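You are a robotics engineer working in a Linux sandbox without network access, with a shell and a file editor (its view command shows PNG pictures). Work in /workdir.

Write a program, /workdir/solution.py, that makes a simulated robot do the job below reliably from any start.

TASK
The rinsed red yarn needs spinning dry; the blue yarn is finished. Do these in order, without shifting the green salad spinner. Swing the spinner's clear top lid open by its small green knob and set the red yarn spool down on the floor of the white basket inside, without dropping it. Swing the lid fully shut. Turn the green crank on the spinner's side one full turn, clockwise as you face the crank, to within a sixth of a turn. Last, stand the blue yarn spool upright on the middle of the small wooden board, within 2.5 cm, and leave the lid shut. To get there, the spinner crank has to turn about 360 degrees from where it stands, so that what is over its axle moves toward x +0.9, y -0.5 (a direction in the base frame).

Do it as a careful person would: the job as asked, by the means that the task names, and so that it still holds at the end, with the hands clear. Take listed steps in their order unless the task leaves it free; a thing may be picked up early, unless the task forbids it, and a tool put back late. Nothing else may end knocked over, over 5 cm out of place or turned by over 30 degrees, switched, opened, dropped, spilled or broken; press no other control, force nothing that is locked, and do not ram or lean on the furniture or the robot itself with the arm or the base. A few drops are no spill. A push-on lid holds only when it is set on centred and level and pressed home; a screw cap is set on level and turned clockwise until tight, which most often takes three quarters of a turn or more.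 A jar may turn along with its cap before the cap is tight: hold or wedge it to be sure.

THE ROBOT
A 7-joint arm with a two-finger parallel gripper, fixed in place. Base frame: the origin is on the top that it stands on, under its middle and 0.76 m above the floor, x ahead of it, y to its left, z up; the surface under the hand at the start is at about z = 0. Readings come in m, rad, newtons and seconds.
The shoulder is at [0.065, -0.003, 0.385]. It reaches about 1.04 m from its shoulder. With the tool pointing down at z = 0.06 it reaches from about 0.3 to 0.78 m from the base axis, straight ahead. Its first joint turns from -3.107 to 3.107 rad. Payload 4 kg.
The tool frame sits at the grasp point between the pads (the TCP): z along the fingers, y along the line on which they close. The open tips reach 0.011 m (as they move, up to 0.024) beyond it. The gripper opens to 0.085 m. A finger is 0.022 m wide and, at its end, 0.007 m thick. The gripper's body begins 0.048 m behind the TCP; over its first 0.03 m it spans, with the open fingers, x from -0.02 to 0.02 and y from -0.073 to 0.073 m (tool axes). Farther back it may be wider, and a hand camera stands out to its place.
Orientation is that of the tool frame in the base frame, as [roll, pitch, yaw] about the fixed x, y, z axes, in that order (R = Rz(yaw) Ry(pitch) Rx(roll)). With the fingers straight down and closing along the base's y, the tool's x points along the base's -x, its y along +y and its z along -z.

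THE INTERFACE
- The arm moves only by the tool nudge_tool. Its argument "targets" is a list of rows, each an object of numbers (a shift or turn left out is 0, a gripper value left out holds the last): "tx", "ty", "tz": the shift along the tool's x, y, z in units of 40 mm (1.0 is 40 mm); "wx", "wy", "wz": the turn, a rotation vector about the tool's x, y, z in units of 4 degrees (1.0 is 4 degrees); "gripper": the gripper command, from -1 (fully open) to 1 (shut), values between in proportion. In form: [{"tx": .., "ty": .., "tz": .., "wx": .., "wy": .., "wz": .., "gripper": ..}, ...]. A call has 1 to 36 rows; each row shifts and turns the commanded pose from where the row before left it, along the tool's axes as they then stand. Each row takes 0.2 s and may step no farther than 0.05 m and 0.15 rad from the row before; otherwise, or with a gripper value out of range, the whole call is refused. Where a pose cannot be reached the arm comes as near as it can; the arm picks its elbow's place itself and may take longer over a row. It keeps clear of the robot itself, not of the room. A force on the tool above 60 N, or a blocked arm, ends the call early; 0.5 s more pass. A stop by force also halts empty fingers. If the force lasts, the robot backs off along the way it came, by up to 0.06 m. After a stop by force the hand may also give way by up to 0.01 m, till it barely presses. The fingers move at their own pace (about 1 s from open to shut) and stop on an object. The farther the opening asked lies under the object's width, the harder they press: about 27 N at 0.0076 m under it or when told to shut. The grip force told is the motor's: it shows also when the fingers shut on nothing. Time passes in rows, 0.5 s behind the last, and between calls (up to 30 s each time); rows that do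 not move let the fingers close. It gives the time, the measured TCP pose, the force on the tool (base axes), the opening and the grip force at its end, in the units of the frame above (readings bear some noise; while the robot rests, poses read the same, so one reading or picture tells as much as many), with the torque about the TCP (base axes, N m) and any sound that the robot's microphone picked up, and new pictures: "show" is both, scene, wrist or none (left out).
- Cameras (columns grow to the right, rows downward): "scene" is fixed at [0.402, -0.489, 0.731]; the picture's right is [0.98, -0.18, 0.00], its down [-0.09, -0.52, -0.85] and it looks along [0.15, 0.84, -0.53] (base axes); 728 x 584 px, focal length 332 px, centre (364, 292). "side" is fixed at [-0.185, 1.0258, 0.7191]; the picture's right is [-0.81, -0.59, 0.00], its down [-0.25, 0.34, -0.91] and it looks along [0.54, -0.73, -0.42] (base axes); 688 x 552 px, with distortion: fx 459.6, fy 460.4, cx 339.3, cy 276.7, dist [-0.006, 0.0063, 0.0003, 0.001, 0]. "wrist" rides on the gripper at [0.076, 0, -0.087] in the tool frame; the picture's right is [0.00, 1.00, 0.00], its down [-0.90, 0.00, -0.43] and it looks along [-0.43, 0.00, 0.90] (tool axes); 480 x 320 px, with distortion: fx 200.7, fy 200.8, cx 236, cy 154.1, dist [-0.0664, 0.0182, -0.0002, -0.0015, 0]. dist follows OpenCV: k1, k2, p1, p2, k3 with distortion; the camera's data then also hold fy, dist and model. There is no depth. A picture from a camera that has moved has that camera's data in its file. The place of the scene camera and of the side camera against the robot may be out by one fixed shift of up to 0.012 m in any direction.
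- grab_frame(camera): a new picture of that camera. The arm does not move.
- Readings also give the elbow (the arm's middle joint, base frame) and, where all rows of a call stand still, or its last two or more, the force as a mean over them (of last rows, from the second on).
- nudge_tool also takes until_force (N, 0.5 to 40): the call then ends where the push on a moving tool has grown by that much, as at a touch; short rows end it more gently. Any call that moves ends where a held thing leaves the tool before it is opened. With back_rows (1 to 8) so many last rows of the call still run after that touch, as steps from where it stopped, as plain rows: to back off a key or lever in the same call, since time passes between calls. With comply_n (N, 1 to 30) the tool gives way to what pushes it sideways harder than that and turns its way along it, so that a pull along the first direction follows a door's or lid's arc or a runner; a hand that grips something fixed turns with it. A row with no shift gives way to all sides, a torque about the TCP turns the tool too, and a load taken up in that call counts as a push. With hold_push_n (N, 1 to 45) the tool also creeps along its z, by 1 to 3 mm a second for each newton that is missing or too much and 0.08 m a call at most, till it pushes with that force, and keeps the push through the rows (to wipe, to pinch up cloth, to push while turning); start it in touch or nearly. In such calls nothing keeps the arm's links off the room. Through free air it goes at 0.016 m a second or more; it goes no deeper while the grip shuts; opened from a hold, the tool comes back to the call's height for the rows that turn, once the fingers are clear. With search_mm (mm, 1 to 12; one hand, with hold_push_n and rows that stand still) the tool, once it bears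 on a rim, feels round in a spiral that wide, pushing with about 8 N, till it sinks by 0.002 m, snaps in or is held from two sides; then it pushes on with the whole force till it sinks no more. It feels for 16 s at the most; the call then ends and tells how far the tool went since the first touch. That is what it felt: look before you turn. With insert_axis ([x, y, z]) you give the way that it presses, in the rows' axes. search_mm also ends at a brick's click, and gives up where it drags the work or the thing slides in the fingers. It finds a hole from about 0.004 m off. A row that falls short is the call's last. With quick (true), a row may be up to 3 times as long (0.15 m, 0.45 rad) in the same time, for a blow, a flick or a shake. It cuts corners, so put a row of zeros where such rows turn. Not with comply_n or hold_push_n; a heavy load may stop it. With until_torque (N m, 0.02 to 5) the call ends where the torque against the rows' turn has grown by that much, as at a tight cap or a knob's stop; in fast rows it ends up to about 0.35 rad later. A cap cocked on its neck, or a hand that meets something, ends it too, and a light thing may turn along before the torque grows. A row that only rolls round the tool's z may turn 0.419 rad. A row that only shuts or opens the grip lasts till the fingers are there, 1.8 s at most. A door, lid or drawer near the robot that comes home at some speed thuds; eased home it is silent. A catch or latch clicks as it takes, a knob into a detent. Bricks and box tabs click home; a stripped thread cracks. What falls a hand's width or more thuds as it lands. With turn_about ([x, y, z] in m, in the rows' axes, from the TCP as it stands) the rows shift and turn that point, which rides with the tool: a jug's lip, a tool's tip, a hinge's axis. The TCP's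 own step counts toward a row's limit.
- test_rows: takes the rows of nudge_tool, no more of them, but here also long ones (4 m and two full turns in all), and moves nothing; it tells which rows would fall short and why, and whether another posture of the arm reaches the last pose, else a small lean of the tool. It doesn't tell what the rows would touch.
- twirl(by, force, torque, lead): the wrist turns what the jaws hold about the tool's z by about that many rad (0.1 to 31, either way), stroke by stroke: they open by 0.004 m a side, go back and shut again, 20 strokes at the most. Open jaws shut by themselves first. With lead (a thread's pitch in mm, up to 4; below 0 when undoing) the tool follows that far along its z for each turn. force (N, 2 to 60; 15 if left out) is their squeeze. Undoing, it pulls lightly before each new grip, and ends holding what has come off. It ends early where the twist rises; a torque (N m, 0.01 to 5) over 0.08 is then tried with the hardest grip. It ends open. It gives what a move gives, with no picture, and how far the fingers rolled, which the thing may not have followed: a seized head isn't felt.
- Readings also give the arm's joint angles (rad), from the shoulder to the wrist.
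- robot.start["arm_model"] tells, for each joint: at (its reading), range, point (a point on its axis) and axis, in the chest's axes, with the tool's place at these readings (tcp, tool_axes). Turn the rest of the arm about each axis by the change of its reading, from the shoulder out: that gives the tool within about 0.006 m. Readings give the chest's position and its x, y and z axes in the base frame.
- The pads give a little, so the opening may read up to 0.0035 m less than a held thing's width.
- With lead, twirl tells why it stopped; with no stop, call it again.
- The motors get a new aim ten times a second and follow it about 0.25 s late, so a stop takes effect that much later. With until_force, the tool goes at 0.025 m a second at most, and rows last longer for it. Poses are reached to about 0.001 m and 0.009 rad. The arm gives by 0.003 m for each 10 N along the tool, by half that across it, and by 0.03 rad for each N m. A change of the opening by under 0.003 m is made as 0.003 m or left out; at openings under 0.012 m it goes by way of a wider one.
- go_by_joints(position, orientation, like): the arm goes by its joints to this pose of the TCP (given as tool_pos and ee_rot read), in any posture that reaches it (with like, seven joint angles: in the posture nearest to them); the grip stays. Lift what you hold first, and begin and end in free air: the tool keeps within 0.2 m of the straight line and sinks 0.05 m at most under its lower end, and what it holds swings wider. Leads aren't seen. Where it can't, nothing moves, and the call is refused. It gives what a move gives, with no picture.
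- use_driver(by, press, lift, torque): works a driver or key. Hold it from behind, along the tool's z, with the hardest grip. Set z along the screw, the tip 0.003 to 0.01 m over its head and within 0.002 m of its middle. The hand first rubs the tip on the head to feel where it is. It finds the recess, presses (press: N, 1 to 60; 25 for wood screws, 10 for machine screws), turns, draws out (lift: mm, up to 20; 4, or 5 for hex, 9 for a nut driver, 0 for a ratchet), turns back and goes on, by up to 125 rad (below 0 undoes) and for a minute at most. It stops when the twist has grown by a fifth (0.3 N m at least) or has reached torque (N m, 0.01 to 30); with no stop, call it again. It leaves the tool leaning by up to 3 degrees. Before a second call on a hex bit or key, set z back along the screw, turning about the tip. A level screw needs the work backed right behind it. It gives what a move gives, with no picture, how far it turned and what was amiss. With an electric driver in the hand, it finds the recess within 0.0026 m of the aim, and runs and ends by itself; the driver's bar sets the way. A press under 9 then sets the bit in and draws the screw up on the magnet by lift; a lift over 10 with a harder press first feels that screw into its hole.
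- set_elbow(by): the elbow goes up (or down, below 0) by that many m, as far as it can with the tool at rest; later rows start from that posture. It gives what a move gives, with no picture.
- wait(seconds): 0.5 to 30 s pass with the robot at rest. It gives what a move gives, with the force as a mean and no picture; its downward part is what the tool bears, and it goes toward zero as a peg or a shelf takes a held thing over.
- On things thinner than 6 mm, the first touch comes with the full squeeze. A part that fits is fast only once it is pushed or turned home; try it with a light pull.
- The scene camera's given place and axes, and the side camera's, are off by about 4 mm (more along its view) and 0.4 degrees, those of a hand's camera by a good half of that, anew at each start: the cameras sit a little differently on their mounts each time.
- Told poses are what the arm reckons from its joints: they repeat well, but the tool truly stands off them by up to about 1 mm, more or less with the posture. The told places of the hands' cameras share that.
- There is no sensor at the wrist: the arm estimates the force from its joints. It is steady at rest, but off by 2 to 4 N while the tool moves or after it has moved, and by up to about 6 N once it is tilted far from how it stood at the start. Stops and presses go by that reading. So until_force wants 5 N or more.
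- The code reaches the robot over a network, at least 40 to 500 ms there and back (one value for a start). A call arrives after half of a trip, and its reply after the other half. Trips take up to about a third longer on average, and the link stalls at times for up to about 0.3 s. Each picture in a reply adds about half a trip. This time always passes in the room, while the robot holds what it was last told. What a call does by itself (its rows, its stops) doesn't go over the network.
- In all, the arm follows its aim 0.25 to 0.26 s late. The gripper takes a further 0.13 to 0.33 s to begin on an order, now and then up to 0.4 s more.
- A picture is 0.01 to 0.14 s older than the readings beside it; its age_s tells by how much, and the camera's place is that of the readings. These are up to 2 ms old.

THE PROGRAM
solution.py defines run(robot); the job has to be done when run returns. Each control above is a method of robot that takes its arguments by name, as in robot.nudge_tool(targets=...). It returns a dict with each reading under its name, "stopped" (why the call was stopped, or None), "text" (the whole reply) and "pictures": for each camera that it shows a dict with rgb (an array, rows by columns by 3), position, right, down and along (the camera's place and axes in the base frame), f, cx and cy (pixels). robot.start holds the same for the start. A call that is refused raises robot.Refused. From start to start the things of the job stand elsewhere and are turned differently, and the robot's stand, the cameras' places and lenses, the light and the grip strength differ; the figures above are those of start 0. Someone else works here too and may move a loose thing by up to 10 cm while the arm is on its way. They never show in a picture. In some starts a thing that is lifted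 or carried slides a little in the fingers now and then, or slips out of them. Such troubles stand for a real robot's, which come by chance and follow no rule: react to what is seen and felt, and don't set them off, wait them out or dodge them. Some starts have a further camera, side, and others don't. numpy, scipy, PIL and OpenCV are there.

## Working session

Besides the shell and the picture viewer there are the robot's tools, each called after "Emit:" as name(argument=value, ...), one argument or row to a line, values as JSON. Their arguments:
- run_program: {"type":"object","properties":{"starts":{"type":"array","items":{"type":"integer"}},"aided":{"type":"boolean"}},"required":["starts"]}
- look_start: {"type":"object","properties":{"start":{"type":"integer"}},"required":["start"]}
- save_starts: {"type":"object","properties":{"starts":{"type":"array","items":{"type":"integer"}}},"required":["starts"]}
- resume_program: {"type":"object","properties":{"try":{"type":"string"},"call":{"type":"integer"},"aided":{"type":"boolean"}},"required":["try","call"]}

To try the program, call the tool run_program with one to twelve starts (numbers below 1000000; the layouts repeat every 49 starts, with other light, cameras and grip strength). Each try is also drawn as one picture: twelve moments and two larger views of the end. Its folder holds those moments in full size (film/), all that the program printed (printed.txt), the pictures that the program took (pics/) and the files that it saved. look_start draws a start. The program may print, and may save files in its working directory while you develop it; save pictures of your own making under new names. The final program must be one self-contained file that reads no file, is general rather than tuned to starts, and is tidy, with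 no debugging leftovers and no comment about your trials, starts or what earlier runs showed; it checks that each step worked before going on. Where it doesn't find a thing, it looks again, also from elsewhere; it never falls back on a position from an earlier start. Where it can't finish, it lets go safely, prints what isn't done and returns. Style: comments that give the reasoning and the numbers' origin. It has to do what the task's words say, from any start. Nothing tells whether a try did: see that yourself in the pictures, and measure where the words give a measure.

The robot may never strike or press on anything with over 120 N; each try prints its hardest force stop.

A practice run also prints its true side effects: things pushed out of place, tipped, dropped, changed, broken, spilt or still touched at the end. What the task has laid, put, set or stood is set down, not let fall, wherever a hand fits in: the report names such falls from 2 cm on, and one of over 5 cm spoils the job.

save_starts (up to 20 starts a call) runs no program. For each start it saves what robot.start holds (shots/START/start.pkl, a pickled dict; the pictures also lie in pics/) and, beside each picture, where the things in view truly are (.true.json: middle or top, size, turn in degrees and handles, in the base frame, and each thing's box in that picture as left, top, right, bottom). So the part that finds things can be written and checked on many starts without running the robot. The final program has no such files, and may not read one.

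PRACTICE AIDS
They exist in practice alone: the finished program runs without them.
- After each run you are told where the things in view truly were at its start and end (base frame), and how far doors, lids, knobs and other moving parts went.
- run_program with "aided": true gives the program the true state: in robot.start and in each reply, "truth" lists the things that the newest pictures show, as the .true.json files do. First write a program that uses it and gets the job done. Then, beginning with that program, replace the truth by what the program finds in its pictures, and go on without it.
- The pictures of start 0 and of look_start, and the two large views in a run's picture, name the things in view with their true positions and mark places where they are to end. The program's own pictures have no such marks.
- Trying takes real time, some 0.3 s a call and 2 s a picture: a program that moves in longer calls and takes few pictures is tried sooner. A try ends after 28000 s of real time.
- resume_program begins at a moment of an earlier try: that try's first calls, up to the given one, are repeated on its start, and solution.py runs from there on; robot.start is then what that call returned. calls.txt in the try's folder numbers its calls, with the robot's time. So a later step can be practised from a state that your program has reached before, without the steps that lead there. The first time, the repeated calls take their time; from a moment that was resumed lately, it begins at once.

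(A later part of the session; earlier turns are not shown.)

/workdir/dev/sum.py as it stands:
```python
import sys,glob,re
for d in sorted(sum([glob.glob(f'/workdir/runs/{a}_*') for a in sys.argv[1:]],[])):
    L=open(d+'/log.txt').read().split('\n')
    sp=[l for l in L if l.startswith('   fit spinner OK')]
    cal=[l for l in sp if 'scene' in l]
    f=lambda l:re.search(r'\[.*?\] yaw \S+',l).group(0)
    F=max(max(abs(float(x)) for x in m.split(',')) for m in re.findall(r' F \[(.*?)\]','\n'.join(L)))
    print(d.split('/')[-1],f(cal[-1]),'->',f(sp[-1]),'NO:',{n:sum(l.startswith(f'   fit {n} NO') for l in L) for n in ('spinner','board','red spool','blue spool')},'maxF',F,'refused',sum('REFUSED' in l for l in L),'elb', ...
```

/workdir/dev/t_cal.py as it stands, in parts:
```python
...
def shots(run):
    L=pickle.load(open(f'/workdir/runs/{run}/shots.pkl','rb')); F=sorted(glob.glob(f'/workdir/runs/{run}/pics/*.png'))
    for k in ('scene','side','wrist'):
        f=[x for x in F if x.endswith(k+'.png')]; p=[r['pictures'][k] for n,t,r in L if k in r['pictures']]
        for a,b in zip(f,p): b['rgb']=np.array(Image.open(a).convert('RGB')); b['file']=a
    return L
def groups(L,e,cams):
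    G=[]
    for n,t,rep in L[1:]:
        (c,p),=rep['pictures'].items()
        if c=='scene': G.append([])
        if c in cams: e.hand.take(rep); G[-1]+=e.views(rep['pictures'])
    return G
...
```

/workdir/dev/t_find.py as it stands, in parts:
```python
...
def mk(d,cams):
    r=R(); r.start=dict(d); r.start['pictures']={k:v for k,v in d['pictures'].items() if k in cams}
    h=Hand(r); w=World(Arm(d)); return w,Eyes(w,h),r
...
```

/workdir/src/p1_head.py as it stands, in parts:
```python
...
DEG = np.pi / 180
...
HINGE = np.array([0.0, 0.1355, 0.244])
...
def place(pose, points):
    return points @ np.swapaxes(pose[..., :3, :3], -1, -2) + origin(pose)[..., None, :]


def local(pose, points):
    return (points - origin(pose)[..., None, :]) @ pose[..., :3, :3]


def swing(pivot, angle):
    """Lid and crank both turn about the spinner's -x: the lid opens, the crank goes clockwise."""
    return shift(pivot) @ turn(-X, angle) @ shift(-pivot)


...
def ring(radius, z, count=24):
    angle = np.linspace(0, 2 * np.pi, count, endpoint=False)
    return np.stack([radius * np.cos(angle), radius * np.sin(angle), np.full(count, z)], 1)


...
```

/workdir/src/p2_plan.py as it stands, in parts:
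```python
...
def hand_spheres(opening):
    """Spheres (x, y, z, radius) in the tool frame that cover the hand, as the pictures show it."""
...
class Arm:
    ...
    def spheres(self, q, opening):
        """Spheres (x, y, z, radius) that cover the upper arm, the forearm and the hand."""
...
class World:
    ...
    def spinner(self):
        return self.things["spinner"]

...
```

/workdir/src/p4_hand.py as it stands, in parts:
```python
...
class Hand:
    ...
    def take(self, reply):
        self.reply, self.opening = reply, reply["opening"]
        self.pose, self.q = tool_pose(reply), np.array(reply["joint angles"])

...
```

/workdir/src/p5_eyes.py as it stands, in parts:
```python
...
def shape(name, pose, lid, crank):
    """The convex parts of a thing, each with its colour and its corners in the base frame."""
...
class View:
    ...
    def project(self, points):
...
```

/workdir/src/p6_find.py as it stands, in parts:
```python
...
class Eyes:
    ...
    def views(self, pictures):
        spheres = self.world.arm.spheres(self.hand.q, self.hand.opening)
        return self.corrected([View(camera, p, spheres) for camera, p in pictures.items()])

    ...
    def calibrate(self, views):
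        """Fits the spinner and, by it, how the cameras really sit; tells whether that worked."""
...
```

```bash
cd /workdir && python dev/sum.py 016; awk '/load_red/{f=1} f' runs/016_start32/log.txt | grep -v "fit \(board\|blue\)" | cut -c1-270 | awk '/turn_crank/{exit} 1' | head -120
```

```text
016_start1 [0.3513 0.3759 0.0004] yaw -160.6 -> [0.3506 0.3773 0.0004] yaw -160.0 NO: {'spinner': 0, 'board': 0, 'red spool': 0, 'blue spool': 4} maxF 5.4 refused 2 elb 0.011 lookouts 0 cpu 44.9
016_start10 [ 0.6104 -0.0501 -0.0002] yaw -23.4 -> [ 0.609  -0.0531 -0.0002] yaw -22.9 NO: {'spinner': 0, 'board': 0, 'red spool': 0, 'blue spool': 0} maxF 6.8 refused 0 elb 0.010 lookouts 0 cpu 43.7
016_start2 [ 0.4611  0.3287 -0.0015] yaw 126.6 -> [ 0.459   0.3271 -0.0015] yaw 126.6 NO: {'spinner': 0, 'board': 6, 'red spool': 0, 'blue spool': 21} maxF 6.8 refused 0 elb 0.010 lookouts 6 cpu 88.8
016_start23 [ 0.3414  0.1285 -0.0002] yaw 154.2 -> [ 0.3474  0.1313 -0.0002] yaw 150.7 NO: {'spinner': 0, 'board': 0, 'red spool': 0, 'blue spool': 15} maxF 10.6 refused 0 elb 0.017 lookouts 2 cpu 66.0
016_start31 [ 0.3344  0.3476 -0.0008] yaw -37.2 -> [ 0.3357  0.3507 -0.0008] yaw -38.5 NO: {'spinner': 0, 'board': 0, 'red spool': 0, 'blue spool': 0} maxF 6.1 refused 1 elb 0.012 lookouts 0 cpu 53.9
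016_start32 [ 0.3176  0.213  -0.0009] yaw 162.7 -> [ 0.3203  0.2159 -0.0009] yaw 158.7 NO: {'spinner': 3, 'board': 0, 'red spool': 4, 'blue spool': 10} maxF 7.5 refused 0 elb 0.082 lookouts 2 cpu 89.2
016_start6 [0.6138 0.2226 0.2995] yaw 3.2 -> [0.6154 0.2249 0.2995] yaw 3.9 NO: {'spinner': 0, 'board': 0, 'red spool': 3, 'blue spool': 3} maxF 8.5 refused 4 elb 0.091 lookouts 0 cpu 97.3
47 load_red/inspect/close_by/viewpoints/travel go_by 0 t 106.0 [0.5011, -0.052, 0.541] F [-2.6, -2.2, 1.3] op 0.0499 0.0 q [-1.489, 1.108, -1.518, 1.613, -0.41, 1.11, 0.438] elb 0.082  
48 load_red/inspect/close_by/viewpoints/travel go_by 0 t 108.5 [0.6067, 0.1332, 0.3553] F [-2.3, -2.7, 1.4] op 0.0499 0.1 q [-0.894, 1.216, -1.391, 1.536, 0.126, 0.822, 0.726] elb 0.003  
49 load_red/inspect/close_by/viewpoints/travel go_by 0 t 110.9 [0.6154, 0.3036, 0.2058] F [-1.5, -1.7, 0.1] op 0.0499 0.0 q [-0.318, 1.141, -1.031, 1.457, 0.367, 0.614, 1.276] elb 0.003  
   fit spinner OK 3 [ 0.3177  0.2124 -0.0009] yaw 162.6 tilt 0 d 0.4 lid 91.8 crank -0.8 bo 66/69 hi 35/58 ge 10/48 kn 17/17 ha 46/49 
   fit red spool OK 3 [0.6294 0.4482 0.0441] yaw 156.4 tilt 0 d 0.6  to 77/104 fo 22/28 ya 58/81 
53 load_red/pick nudge 1 t 113.9 [0.6155, 0.3033, 0.2059] F [-1.6, -1.6, 0.4] op 0.0852 0.1 q [-0.318, 1.141, -1.031, 1.457, 0.367, 0.614, 1.276] elb 0.000  
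54 load_red/pick/travel go_by 0 t 117.3 [0.6662, 0.319, 0.3847] F [0.0, -1.1, 1.1] op 0.0852 0.0 q [-0.272, 0.778, -1.005, 1.45, 0.367, 0.513, 1.272] elb 0.004  
55 load_red/pick/travel go_by 0 t 119.3 [0.6419, 0.354, 0.5894] F [-1.4, 0.1, 2.0] op 0.0852 0.1 q [-0.202, 0.398, -0.939, 1.443, 0.323, 0.407, 1.288] elb 0.001  
56 load_red/pick/travel go_by 0 t 121.7 [0.6694, 0.2799, 0.4594] F [-1.2, 0.9, 3.7] op 0.0852 0.0 q [0.108, 0.408, -0.407, 1.503, 0.187, 0.476, 1.056] elb 0.001  
57 load_red/pick/travel go_by 0 t 123.9 [0.6717, 0.1874, 0.3946] F [0.1, 1.8, 3.1] op 0.0852 0.1 q [0.422, 0.419, 0.124, 1.557, 0.056, 0.552, 0.819] elb 0.002  
58 load_red/pick/travel go_by 0 t 126.1 [0.6572, 0.0961, 0.3945] F [0.2, 1.2, 4.1] op 0.0852 0.0 q [0.728, 0.422, 0.641, 1.609, -0.059, 0.628, 0.565] elb 0.005  
59 load_red/pick/travel go_by 0 t 128.1 [0.6415, 0.1947, 0.2901] F [0.9, 0.5, 2.5] op 0.0852 0.1 q [0.962, 0.707, 0.871, 1.562, -0.476, 0.705, 0.426] elb 0.008  
60 load_red/pick/travel go_by 0 t 130.3 [0.62, 0.3071, 0.2143] F [0.2, -0.4, 1.7] op 0.0852 0.0 q [1.19, 0.988, 1.086, 1.503, -0.881, 0.785, 0.278] elb 0.012  
61 load_red/pick/travel go_by 0 t 132.4 [0.5804, 0.4401, 0.1583] F [-1.2, -0.2, 2.1] op 0.0852 0.1 q [1.421, 1.269, 1.3, 1.445, -1.295, 0.862, 0.143] elb 0.017  ['heard: thud']
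   fit spinner NO 3 [ 0.3179  0.2122 -0.0009] yaw 162.5 tilt 0 d 0.2 lid 91.8 crank -1.1 bo 49/50 hi 11/23 ge 10/41 kn 0/31 ha 46/49 
   fit spinner OK 3 [ 0.3178  0.2122 -0.0009] yaw 162.5 tilt 0 d 0.2 lid 0.1 crank -1.0 bo 49/50 hi 11/23 ge 10/41 kn 9/9 ha 46/49 
   fit red spool OK 3 [0.6291 0.448  0.0441] yaw 156.4 tilt 0 d 0.4  to 62/114 fo 19/21 ya 44/57 
65 load_red/pick nudge 12 t 138.9 [0.6281, 0.4479, 0.0709] F [-1.8, 1.6, 2.8] op 0.0852 0.1 q [1.292, 1.422, 1.204, 1.283, -1.379, 0.771, 0.126] elb 0.003  
66 load_red/pick nudge 1 t 140.9 [0.6284, 0.4482, 0.0714] F [-1.6, 1.2, 4.8] op 0.0581 34.4 q [1.292, 1.421, 1.204, 1.281, -1.379, 0.771, 0.126] elb 0.000  
67 load_red/pick nudge 7 t 143.0 [0.6273, 0.4478, 0.1505] F [-0.5, 0.8, 0.9] op 0.0581 34.2 q [1.304, 1.309, 1.281, 1.278, -1.269, 0.888, 0.086] elb 0.000  
68 load_red/let_go/put/travel go_by 0 t 156.4 [0.6082, 0.4449, 0.1697] F [-0.2, 0.1, 0.7] op 0.0581 33.9 q [1.216, 1.168, 1.061, 1.168, -0.911, 0.942, -0.276] elb 0.001  
69 load_red/let_go/put/travel go_by 0 t 158.3 [0.6092, 0.4491, 0.229] F [0.4, 0.3, 0.8] op 0.0581 34.6 q [1.141, 1.023, 0.845, 1.073, -0.557, 0.972, -0.632] elb 0.004  
70 load_red/let_go/put/travel go_by 0 t 160.6 [0.612, 0.4341, 0.1766] F [-0.5, 2.0, 1.4] op 0.0581 34.2 q [1.033, 1.063, 0.513, 1.018, -0.094, 0.935, -1.0] elb 0.002  
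71 load_red/let_go/put/travel go_by 0 t 162.6 [0.6276, 0.4489, 0.1505] F [-0.4, 0.3, 1.9] op 0.0581 34.3 q [0.951, 1.108, 0.243, 0.974, 0.307, 0.89, -1.342] elb 0.003  
   fit red spool OK 3 [0.6285 0.4443 0.1228] yaw 162.4 tilt 6 d 4.3  to 59/77 fo 23/23 ya 42/48 
   fit spinner OK 3 [ 0.3182  0.2123 -0.0009] yaw 162.5 tilt 0 d 0.4 lid -0.6 crank -1.1 bo 41/42 hi 23/58 ge 10/36 kn 17/17 ha 46/49 
75 load_red/let_go/put nudge 7 t 166.3 [0.6261, 0.4506, 0.1024] F [-0.2, 0.0, 1.4] op 0.0581 34.2 q [0.981, 1.134, 0.29, 1.126, 0.316, 0.635, -1.456] elb 0.001  
76 load_red/let_go/put nudge 22 t 170.7 [0.6278, 0.4502, 0.0739] F [-0.8, 0.8, 3.9] op 0.0581 34.0 q [0.981, 1.189, 0.297, 1.105, 0.311, 0.611, -1.47] elb 0.000 stopped in row 19: the force on the tool changed by as much as was asked; the commanded pose now lies on the 
77 load_red/let_go/put/release nudge 1 t 172.3 [0.6269, 0.4495, 0.0738] F [-0.1, 2.0, 2.5] op 0.0852 0.2 q [0.988, 1.185, 0.304, 1.124, 0.314, 0.592, -1.48] elb 0.000  
78 load_red/let_go/put nudge 7 t 174.4 [0.5767, 0.456, 0.1603] F [0.1, 1.1, 2.5] op 0.0852 0.1 q [1.082, 0.991, 0.323, 1.258, 0.312, 0.67, -1.491] elb 0.001  
79 load_red/swing_lid/swing nudge 1 t 175.9 [0.5768, 0.4561, 0.1599] F [0.0, 1.1, 2.4] op 0.0499 0.1 q [1.08, 0.993, 0.323, 1.258, 0.312, 0.67, -1.491] elb 0.000  
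80 load_red/swing_lid/swing/travel go_by 0 t 178.9 [0.5355, 0.4142, 0.2472] F [-0.8, 0.9, 0.8] op 0.0499 0.0 q [1.066, 0.819, 0.326, 1.246, 0.176, 0.969, -0.955] elb 0.001  
81 load_red/swing_lid/swing/travel go_by 0 t 181.4 [0.4663, 0.3798, 0.3329] F [0.2, 0.3, 0.7] op 0.0499 0.0 q [1.058, 0.648, 0.344, 1.227, 0.023, 1.276, -0.398] elb 0.002  
82 load_red/swing_lid/swing/travel go_by 0 t 184.4 [0.3526, 0.3197, 0.3132] F [1.1, 0.0, -0.2] op 0.0499 0.2 q [0.967, 0.689, 0.086, 1.265, 0.093, 1.614, 0.323] elb 0.004  
   fit spinner OK 3 [ 0.3179  0.2128 -0.0009] yaw 162.7 tilt 0 d 0.6 lid 0.6 crank -0.7 bo 71/79 hi 23/99 ge 12/78 kn 63/66 ha 69/71 
   fit red spool OK 3 [0.6316 0.4498 0.0441] yaw 162.5 tilt 0 d 2.5  to 59/60 fo 21/22 ya 45/56 
86 load_red/swing_lid/swing nudge 6 t 187.8 [0.3462, 0.303, 0.2807] F [1.2, 0.3, -0.4] op 0.0499 0.1 q [0.955, 0.677, 0.077, 1.396, 0.098, 1.484, 0.323] elb 0.002  
87 load_red/swing_lid/swing nudge 1 t 190.2 [0.3452, 0.3036, 0.2814] F [-2.5, 0.3, -0.3] op 0.0259 34.4 q [0.956, 0.67, 0.077, 1.403, 0.098, 1.477, 0.321] elb 0.000  
88 load_red/swing_lid/swing nudge 33 t 197.5 [0.2654, 0.0412, 0.4741] F [-0.7, -2.0, 4.2] op 0.0259 34.1 q [0.833, -0.639, 1.377, 2.251, -0.529, 1.3, 1.89] elb 0.016  
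89 load_red/swing_lid/swing nudge 1 t 199.0 [0.2659, 0.0413, 0.4727] F [-0.6, -1.4, 1.2] op 0.0504 0.2 q [0.836, -0.634, 1.377, 2.25, -0.525, 1.3, 1.885] elb 0.000  
90 load_red/swing_lid/swing nudge 3 t 200.2 [0.256, 0.0063, 0.489] F [-0.6, -1.6, 1.4] op 0.0504 0.1 q [0.803, -0.67, 1.395, 2.149, -0.464, 1.417, 1.836] elb 0.003  
   fit spinner OK 3 [ 0.3191  0.2115 -0.0009] yaw 162.8 tilt 0 d 1.8 lid 91.5 crank -0.4 bo 66/67 hi 65/91 ge 11/55 kn 70/70 ha 46/46 
   fit red spool OK 3 [0.6316 0.4499 0.0441] yaw 162.5 tilt 0 d 0.1  to 71/74 fo 21/22 ya 50/70 
94 load_red/inspect/close_by/viewpoints/travel go_by 0 t 203.8 [0.3145, -0.2029, 0.5298] F [0.0, 0.1, 1.9] op 0.0504 0.1 q [0.634, -0.668, 1.297, 1.751, -0.187, 1.316, 1.58] elb 0.011  
95 load_red/inspect/close_by/viewpoints/travel go_by 0 t 206.3 [0.4738, -0.0971, 0.5285] F [-1.0, 0.3, 2.7] op 0.0504 0.0 q [0.7, -0.199, 0.901, 1.712, 0.0, 1.033, 1.08] elb 0.004  
96 load_red/inspect/close_by/viewpoints/travel go_by 0 t 209.1 [0.5903, 0.138, 0.4456] F [-0.2, 0.5, 3.9] op 0.0504 0.1 q [0.834, 0.234, 0.513, 1.665, 0.246, 0.756, 0.513] elb 0.001  
97 load_red/inspect/close_by/viewpoints/travel go_by 0 t 211.7 [0.5257, 0.4217, 0.2371] F [-0.3, 0.3, 2.3] op 0.0504 0.1 q [0.967, 0.672, 0.141, 1.628, 0.48, 0.461, -0.049] elb 0.002  
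   fit spinner OK 3 [ 0.3189  0.2112 -0.0009] yaw 162.7 tilt 0 d 0.3 lid 91.2 crank -0.6 bo 62/64 hi 36/56 ge 10/37 kn 28/31 ha 46/47 
   fit red spool OK 3 [0.6319 0.4502 0.0441] yaw 162.5 tilt 0 d 0.4  to 72/104 fo 27/31 ya 54/79 
101 load_red/pick nudge 1 t 214.7 [0.526, 0.4214, 0.2376] F [-0.3, 0.3, 2.3] op 0.0852 0.0 q [0.965, 0.67, 0.14, 1.628, 0.478, 0.463, -0.049] elb 0.000  
102 load_red/pick/travel go_by 0 t 218.4 [0.5552, 0.3472, 0.2177] F [-0.6, 0.1, 1.7] op 0.0852 0.0 q [1.103, 0.775, 0.552, 1.538, -0.082, 0.648, -0.037] elb 0.004  
103 load_red/pick/travel go_by 0 t 221.1 [0.5783, 0.3677, 0.2515] F [0.1, 0.3, 1.6] op 0.0852 0.2 q [1.271, 0.899, 1.025, 1.443, -0.705, 0.848, 0.017] elb 0.005  
104 load_red/pick/travel go_by 0 t 222.6 [0.5823, 0.3973, 0.1972] F [-1.4, -0.4, 2.2] op 0.0852 0.1 q [1.344, 1.105, 1.171, 1.408, -0.939, 0.871, -0.066] elb 0.013  
105 load_red/pick/travel go_by 0 t 224.4 [0.5819, 0.4491, 0.1572] F [-0.5, 0.8, 2.5] op 0.0852 0.1 q [1.44, 1.339, 1.381, 1.36, -1.246, 0.939, -0.11] elb 0.017  
   fit spinner NO 3 [ 0.3193  0.211  -0.0009] yaw 162.6 tilt 0 d 0.4 lid 84.5 crank -0.8 bo 47/49 hi 16/26 ge 8/29 kn 10/33 ha 46/49 
   fit spinner OK 3 [ 0.3192  0.2109 -0.0009] yaw 162.5 tilt 0 d 0.4 lid 80.2 crank -1.0 bo 47/49 hi 16/26 ge 7/29 kn 32/33 ha 46/49 
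   fit red spool OK 3 [0.6318 0.4503 0.0441] yaw 162.5 tilt 0 d 0.1  to 66/117 fo 21/21 ya 46/58 
109 load_red/pick nudge 12 t 231.2 [0.6305, 0.4499, 0.0705] F [-1.3, -0.8, 2.7] op 0.0852 0.1 q [1.311, 1.478, 1.292, 1.213, -1.319, 0.838, -0.133] elb 0.004  ['heard: thud']
110 load_red/pick nudge 1 t 233.1 [0.631, 0.4498, 0.071] F [-1.6, 0.1, 3.3] op 0.0588 34.4 q [1.312, 1.477, 1.288, 1.22, -1.323, 0.827, -0.126] elb 0.000  
111 load_red/pick nudge 7 t 235.2 [0.6301, 0.4507, 0.1502] F [-0.1, -0.9, 1.0] op 0.0588 33.9 q [1.325, 1.374, 1.374, 1.21, -1.239, 0.953, -0.145] elb 0.004  
112 load_red/put/travel go_by 0 t 239.0 [0.6223, 0.3719, 0.2634] F [0.3, -0.1, 1.1] op 0.0588 34.3 q [1.196, 0.915, 0.993, 1.354, -0.695, 0.82, -0.908] elb 0.009  
113 load_red/put/travel go_by 0 t 242.0 [0.5929, 0.3292, 0.3944] F [-0.4, 0.8, 1.4] op 0.0588 34.3 q [1.096, 0.494, 0.693, 1.494, -0.225, 0.728, -1.628] elb 0.000  
114 load_red/put/travel go_by 0 t 244.0 [0.4316, 0.2854, 0.3293] F [0.3, 0.1, 1.1] op 0.0588 34.2 q [1.129, 0.424, 0.469, 1.644, 0.04, 1.038, -1.998] elb 0.001  
115 load_red/put/travel go_by 0 t 246.1 [0.3234, 0.1944, 0.339] F [1.4, 1.1, 0.8] op 0.0588 34.6 q [1.166, 0.353, 0.25, 1.798, 0.312, 1.34, -2.361] elb 0.001  
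   fit red spool OK 3 [0.3251 0.1909 0.3119] yaw 104.3 tilt 1 d 2.8  to 58/59 fo 14/18 ya 43/43 
   fit spinner NO 3 [ 0.3195  0.2119 -0.0009] yaw 162.7 tilt 0 d 1.0 lid 80.2 crank -1.1 bo 62/63 hi 50/105 ge 10/48 kn 0/24 ha 47/47 
   fit spinner OK 3 [ 0.3196  0.2119 -0.0009] yaw 162.7 tilt 0 d 1.0 lid 0.1 crank -1.2 bo 62/63 hi 50/105 ge 10/48 kn 39/44 ha 47/47 
119 load_red/put nudge 11 t 250.1 [0.323, 0.2028, 0.2964] F [0.6, 0.6, 3.7] op 0.0545 2.0 q [1.176, 0.407, 0.244, 1.869, 0.314, 1.196, -2.419] elb 0.000 stopped in row 8: the force on the tool passed its limit at 87 N (the readings are from after the stop); the commande
120 load_red/let_go nudge 36 t 252.2 [0.3225, 0.2034, 0.2971] F [0.7, 0.8, 1.7] op 0.0533 34.1 q [1.176, 0.41, 0.244, 1.862, 0.311, 1.206, -2.416] elb 0.000 stopped in row 2: the force on the tool changed by as much as was asked; the commanded pose now lies on the row's
121 load_red/let_go/release nudge 1 t 253.8 [0.3225, 0.2033, 0.2971] F [0.8, 0.6, 0.4] op 0.0852 0.0 q [1.18, 0.405, 0.244, 1.869, 0.314, 1.197, -2.423] elb 0.000  ['stops so far: 1, the hardest at 87 N']
122 load_red/let_go nudge 7 t 255.9 [0.3093, 0.2484, 0.3854] F [1.6, 0.4, -0.2] op 0.0852 0.0 q [1.241, 0.358, 0.225, 1.609, 0.284, 1.515, -2.402] elb 0.000  ['stops so far: 1, the hardest at 87 N']
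123 load_red/swing_lid/swing nudge 1 t 257.4 [0.3094, 0.2482, 0.3853] F [1.7, 0.4, -0.1] op 0.0499 0.0 q [1.239, 0.36, 0.225, 1.609, 0.284, 1.515, -2.402] elb 0.000  ['stops so far: 1, the hardest at 87 N']
124 load_red/swing_lid/swing/travel go_by 0 t 265.6 [0.4349, 0.2546, 0.3864] F [0.0, -0.2, 0.5] op 0.0499 0.0 q [1.009, 0.393, 0.365, 1.48, 0.119, 1.314, -0.082] elb 0.005  ['stops so far: 1, the hardest at 87 N']
125 load_red/swing_lid/swing/travel go_by 0 t 267.6 [0.3516, 0.3092, 0.3193] F [0.8, -0.9, -0.9] op 0.0499 0.1 q [0.979, 0.529, 0.197, 1.471, -0.024, 1.388, 0.311] elb 0.005  ['stops so far: 1, the hardest at 87 N']
   fit spinner OK 3 [ 0.319   0.2111 -0.0009] yaw 162.8 tilt 0 d 0.9 lid -0.0 crank -0.2 bo 62/63 hi 20/50 ge 12/79 kn 62/68 ha 59/59 
   fit red spool NO 3 [0.3266 0.1935 0.1631] yaw 104.7 tilt 0 d 7.2  to 4/75 fo 0/27 ya 0/67 
   fit red spool NO 3 [0.3484 0.1221 0.1481] yaw 33.4 tilt 90 d 7.5  to 2/58 fo 2/37 ya 0/75 
   fit red spool NO 3 [-0.3217 -0.4852  0.0441] yaw -177.5 tilt 0 d 8.0  to 4/27 fo 0/2 ya 5/36 
129 load_red/swing_lid/swing nudge 5 t 274.0 [0.347, 0.2993, 0.2802] F [0.2, -0.1, -0.7] op 0.0499 0.1 q [0.97, 0.548, 0.187, 1.576, -0.023, 1.262, 0.318] elb 0.002  ['stops so far: 1, the hardest at 87 N']
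130 load_red/swing_lid/swing nudge 1 t 276.2 [0.346, 0.2998, 0.2806] F [-2.9, 0.7, 0.6] op 0.0257 34.6 q [0.97, 0.548, 0.185, 1.574, -0.024, 1.264, 0.318] elb 0.000  ['stops so far: 1, the hardest at 87 N']
131 load_red/swing_lid/swing nudge 33 t 283.5 [0.2672, 0.0388, 0.471] F [-2.8, -0.5, 4.1] op 0.0257 34.5 q [1.016, -0.679, 1.695, 2.297, -0.592, 1.337, 1.981] elb 0.027  ['stops so far: 1, the hardest at 87 N']
132 load_red/swing_lid/swing nudge 1 t 285.4 [0.2671, 0.0384, 0.4709] F [-1.8, -0.8, 0.5] op 0.0499 0.1 q [1.016, -0.682, 1.693, 2.297, -0.592, 1.337, 1.979] elb 0.000  ['stops so far: 1, the hardest at 87 N']
133 load_red/swing_lid/swing nudge 3 t 286.7 [0.2581, 0.0014, 0.4787] F [-0.5, -1.8, 0.4] op 0.0499 0.0 q [0.974, -0.705, 1.723, 2.203, -0.527, 1.449, 1.941] elb 0.002  ['stops so far: 1, the hardest at 87 N']
   fit spinner OK 3 [ 0.3204  0.2104 -0.0009] yaw 163.1 tilt 0 d 1.6 lid 92.1 crank -0.2 bo 68/74 hi 65/87 ge 10/67 kn 67/67 ha 50/59 
   fit red spool NO 3 [0.3231 0.2028 0.1631] yaw 104.7 tilt 0 d 2.9  to 0/72 fo 3/18 ya 0/68 
   fit red spool OK 3 [ 0.4021 -0.0066  0.0291] yaw -9.6 tilt 90 d 8.2  to 25/26 fo 6/6 ya 26/38 
137 load_red/inspect/close_by/viewpoints/travel go_by 0 t 294.4 [0.3059, -0.2068, 0.4698] F [-1.1, 0.1, 1.9] op 0.0499 0.1 q [0.789, -0.717, 1.599, 1.806, -0.239, 1.34, 1.667] elb 0.016  ['stops so far: 1, the hardest at 87 N']
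138 load_red/inspect/close_by/viewpoints/travel go_by 0 t 296.7 [0.3494, -0.1761, 0.4831] F [-0.1, -0.3, 3.4] op 0.0499 0.2 q [0.234, -0.236, 1.082, 1.868, -0.377, 1.227, 1.861] elb 0.002  ['stops so far: 1, the hardest at 87 N']
139 load_red/inspect/close_by/viewpoints/travel go_by 0 t 299.2 [0.3851, -0.1733, 0.3384] F [-0.2, -0.4, 1.3] op 0.0499 0.2 q [-0.367, 0.215, 0.48, 1.929, -0.478, 1.098, 2.009] elb 0.002  ['stops so far: 1, the hardest at 87 N']
140 load_red/inspect/close_by/viewpoints/travel go_by 0 t 301.5 [0.3699, -0.1297, 0.1923] F [0.1, -1.9, 0.3] op 0.0499 0.1 q [-0.932, 0.665, -0.094, 1.988, -0.569, 0.967, 2.14] elb 0.004  ['stops so far: 1, the hardest at 87 N']
   fit spinner OK 3 [ 0.3201  0.2098 -0.0009] yaw 162.7 tilt 0 d 0.7 lid 91.4 crank -0.6 bo 94/95 hi 60/83 ge 10/77 kn 11/14 ha 54/55 
   fit red spool OK 3 [ 0.4024 -0.0064  0.0291] yaw -11.3 tilt 90 d 0.4  to 48/50 fo 24/24 ya 51/76 
144 load_red/pick nudge 1 t 304.7 [0.37, -0.1298, 0.1925] F [0.2, -1.8, 0.3] op 0.0847 0.0 q [-0.932, 0.663, -0.093, 1.988, -0.569, 0.967, 2.14] elb 0.000  ['stops so far: 1, the hardest at 87 N']
145 load_red/pick/travel go_by 0 t 312.3 [0.5427, -0.1696, 0.1596] F [-0.2, -0.5, -1.2] op 0.0847 0.1 q [-0.794, 0.953, -0.271, 1.408, -0.36, 1.075, 1.316] elb 0.002  ['stops so far: 1, the hardest at 87 N']
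146 load_red/pick/travel go_by 0 t 315.6 [0.7081, -0.1736, 0.1378] F [-1.0, -2.5, 0.3] op 0.0847 0.0 q [-0.66, 1.237, -0.445, 0.831, -0.159, 1.178, 0.485] elb 0.003  ['stops so far: 1, the hardest at 87 N']
147 load_red/pick/travel go_by 0 t 317.6 [0.6049, -0.0865, 0.0851] F [-0.6, -1.8, -2.7] op 0.0847 0.1 q [-0.459, 1.353, -0.321, 0.733, -0.08, 1.564, 0.267] elb 0.002  ['stops so far: 1, the hardest at 87 N']
148 load_red/pick/travel go_by 0 t 319.9 [0.5096, -0.0439, 0.0908] F [0.8, -2.2, -3.4] op 0.0847 0.1 q [-0.253, 1.477, -0.201, 0.609, 0.0, 1.972, 0.044] elb 0.001  ['stops so far: 1, the hardest at 87 N']
   fit spinner OK 3 [ 0.32    0.2097 -0.0009] yaw 162.9 tilt 0 d 0.2 lid 93.1 crank 0.0 bo 102/138 hi 59/84 ge 9/48 kn 7/8 ha 46/47 
   fit red spool OK 3 [ 0.4016 -0.006   0.0291] yaw -11.8 tilt 90 d 0.9  to 76/80 fo 21/21 ya 25/39 
152 load_red/pick nudge 11 t 326.2 [0.4336, -0.0128, 0.0308] F [1.4, -2.9, -3.6] op 0.0847 0.1 q [-0.267, 1.407, -0.206, 1.059, 0.0, 1.592, 0.044] elb 0.001  ['stops so far: 1, the hardest at 87 N']
153 load_red/pick nudge 1 t 328.4 [0.4337, -0.013, 0.031] F [1.1, -2.7, -3.8] op 0.0583 34.5 q [-0.269, 1.407, -0.206, 1.059, 0.0, 1.592, 0.044] elb 0.000  ['stops so far: 1, the hardest at 87 N']
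154 load_red/pick nudge 7 t 330.5 [0.4346, -0.0138, 0.1108] F [0.3, -4.1, -4.6] op 0.0583 34.6 q [-0.278, 1.25, -0.216, 1.145, -0.017, 1.662, 0.024] elb 0.000  ['stops so far: 1, the hardest at 87 N']
155 load_red/put/travel go_by 0 t 332.9 [0.5386, -0.0212, 0.2448] F [0.7, -2.0, -3.2] op 0.0583 34.4 q [-0.22, 0.876, -0.164, 1.141, -0.047, 1.553, 0.04] elb 0.001  ['stops so far: 1, the hardest at 87 N']
156 load_red/put/travel go_by 0 t 334.8 [0.5924, -0.0109, 0.4248] F [0.2, -0.9, -0.7] op 0.0583 34.0 q [-0.169, 0.506, -0.133, 1.14, -0.061, 1.443, 0.04] elb 0.000  ['stops so far: 1, the hardest at 87 N']
157 load_red/put/travel go_by 0 t 339.0 [0.4675, 0.135, 0.3688] F [0.1, -0.7, -3.5] op 0.0583 34.5 q [-0.07, 0.473, -0.253, 1.452, -0.216, 1.421, 1.194] elb 0.003  ['stops so far: 1, the hardest at 87 N']
158 load_red/put/travel go_by 0 t 343.2 [0.3, 0.2233, 0.3464] F [0.3, -2.1, -4.4] op 0.0583 34.7 q [0.033, 0.436, -0.367, 1.772, -0.38, 1.391, 2.353] elb 0.005  ['stops so far: 1, the hardest at 87 N']
   fit red spool OK 3 [0.3011 0.224  0.3124] yaw -31.0 tilt 1 d 2.9  to 67/76 fo 18/19 ya 51/51 
   fit spinner OK 3 [ 0.3205  0.2104 -0.0009] yaw 162.8 tilt 0 d 0.9 lid 92.2 crank -0.9 bo 62/63 hi 35/72 ge 10/48 kn 15/17 ha 46/47 
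162 load_red/put nudge 12 t 347.8 [0.2982, 0.2265, 0.2269] F [0.8, -2.6, -3.1] op 0.0583 34.5 q [0.084, 0.642, -0.333, 1.909, -0.356, 1.061, 2.443] elb 0.002  ['stops so far: 1, the hardest at 87 N']
163 load_red/put nudge 21 t 352.1 [0.2978, 0.226, 0.1979] F [1.1, -1.8, -2.6] op 0.0583 34.7 q [0.082, 0.707, -0.335, 1.929, -0.349, 0.988, 2.47] elb 0.000 stopped in row 18: the force on the tool changed by as much as was asked; the commanded pose now lies on the row's
164 load_red/put/release nudge 1 t 353.6 [0.2979, 0.226, 0.1979] F [0.8, -2.0, -3.0] op 0.0852 0.0 q [0.091, 0.707, -0.332, 1.923, -0.346, 0.991, 2.456] elb 0.000  ['stops so far: 1, the hardest at 87 N']
165 load_red/put nudge 7 t 355.6 [0.3507, 0.1957, 0.2779] F [-0.5, -1.4, -3.1] op 0.0852 0.1 q [0.007, 0.614, -0.325, 1.714, -0.291, 1.309, 2.419] elb 0.003  ['stops so far: 1, the hardest at 87 N']
   fit spinner OK 3 [ 0.3211  0.2108 -0.0009] yaw 163.3 tilt 0 d 0.7 lid 92.5 crank -0.2 bo 62/63 hi 63/98 ge 10/48 kn 23/27 ha 46/46 
   fit red spool OK 3 [0.299  0.2254 0.1631] yaw -31.0 tilt 0 d 0.8  to 103/110 fo 9/27 ya 18/62 
169 swing_lid/swing nudge 1 t 358.8 [0.3504, 0.1959, 0.2775] F [-0.5, -1.4, -3.2] op 0.0504 0.2 q [0.007, 0.616, -0.325, 1.714, -0.291, 1.309, 2.419] elb 0.000  ['stops so far: 1, the hardest at 87 N']
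170 swing_lid/swing/travel go_by 0 t 361.8 [0.4862, 0.1906, 0.5001] F [0.8, -2.0, -1.9] op 0.0504 0.0 q [-0.113, 0.328, -0.319, 1.293, -0.386, 1.491, 2.0] elb 0.000  ['stops so far: 1, the hardest at 87 N']
171 swing_lid/swing/travel go_by 0 t 364.1 [0.5162, -0.0089, 0.414] F [-0.6, -1.2, -0.1] op 0.0504 0.0 q [-0.691, 0.417, -0.335, 1.567, -0.576, 1.312, 1.95] elb 0.001  ['stops so far: 1, the hardest at 87 N']
172 swing_lid/swing/travel go_by 0 t 366.4 [0.4459, -0.193, 0.3431] F [-0.7, -0.5, 1.9] op 0.0504 0.0 q [-1.264, 0.501, -0.335, 1.848, -0.78, 1.136, 1.922] elb 0.001  ['stops so far: 1, the hardest at 87 N']
173 swing_lid/swing/travel go_by 0 t 368.2 [0.363, -0.0743, 0.3857] F [-0.4, -1.9, 1.6] op 0.0504 0.0 q [-1.379, 0.539, -0.461, 1.979, -0.716, 1.447, 1.689] elb 0.001  ['stops so far: 1, the hardest at 87 N']
174 swing_lid/swing/travel go_by 0 t 370.0 [0.2667, -0.0045, 0.4695] F [-1.0, -3.0, -0.5] op 0.0504 0.1 q [-1.491, 0.572, -0.579, 2.108, -0.651, 1.763, 1.464] elb 0.004  ['stops so far: 1, the hardest at 87 N']
```

View /workdir/runs/016_start32/film.png

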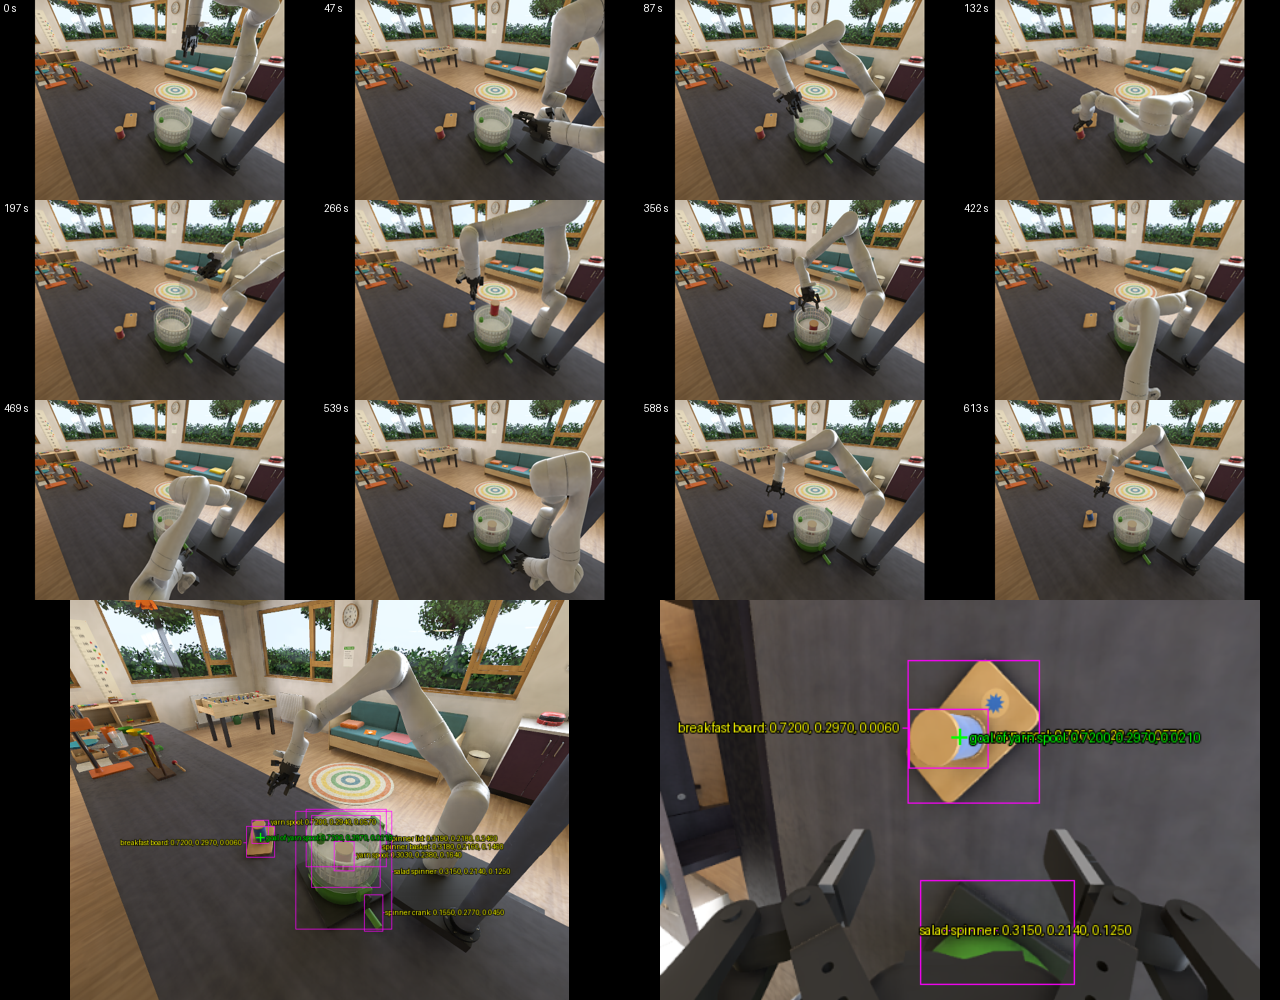

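```bash
cd /workdir/dev && cat > overlay.py <<'E'
from t_cal import *
run=sys.argv[1]; L=shots(run); w,e,r=mk(L[0][2],['scene','wrist','side']); G=groups(L[:16],e,['scene','wrist','side']); V=[]
for g in G[:5]: V+=g; e.calibrate(V)
out=[]
for n in map(int,sys.argv[2:]):
    for m,t,rep in L:
        if n<=m<n+3 and 'wrist' not in rep['pictures']:
            e.hand.take(rep); v=e.views(rep['pictures'])[0]; S=w.arm.spheres(e.hand.q,e.hand.opening)
            im=cv2.resize(v.picture['rgb'],None,fx=2,fy=2,interpolation=cv2.INTER_CUBIC)
            k=len(S)-len(hand_spheres(.05)); S=np.vstack([S[:k],S[k:][S[k:,3]>.04]]); P=v.project(S[:,:3]); z=local(v.pose,S[:,:3])
            for p,s,zz in zip(P,S,z): cv2.circle(im,tuple((p*2+.5).astype(int)),int(2*v.picture['f']*s[3]/zz[2]),(255,0,0),1)
            for p in v.project(place(w.spinner@swing(HINGE,92*DEG),ring(.128,.246,40))): cv2.circle(im,tuple((p*2+.5).astype(int)),2,(0,0,255),-1)
            c=(P.mean(0)*2).astype(int); x0=int(np.clip(c[0]-330,0,im.shape[1]-660)); y0=int(np.clip(c[1]-230,0,im.shape[0]-520)); out.append(im[y0:y0+520,x0:x0+660])
Image.fromarray(np.vstack([np.hstack(out[i:i+2]) for i in range(0,len(out),2)])).save('/tmp/ov.png')
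E
python overlay.py 016_start32 106 50
```

```text
(no output)
```

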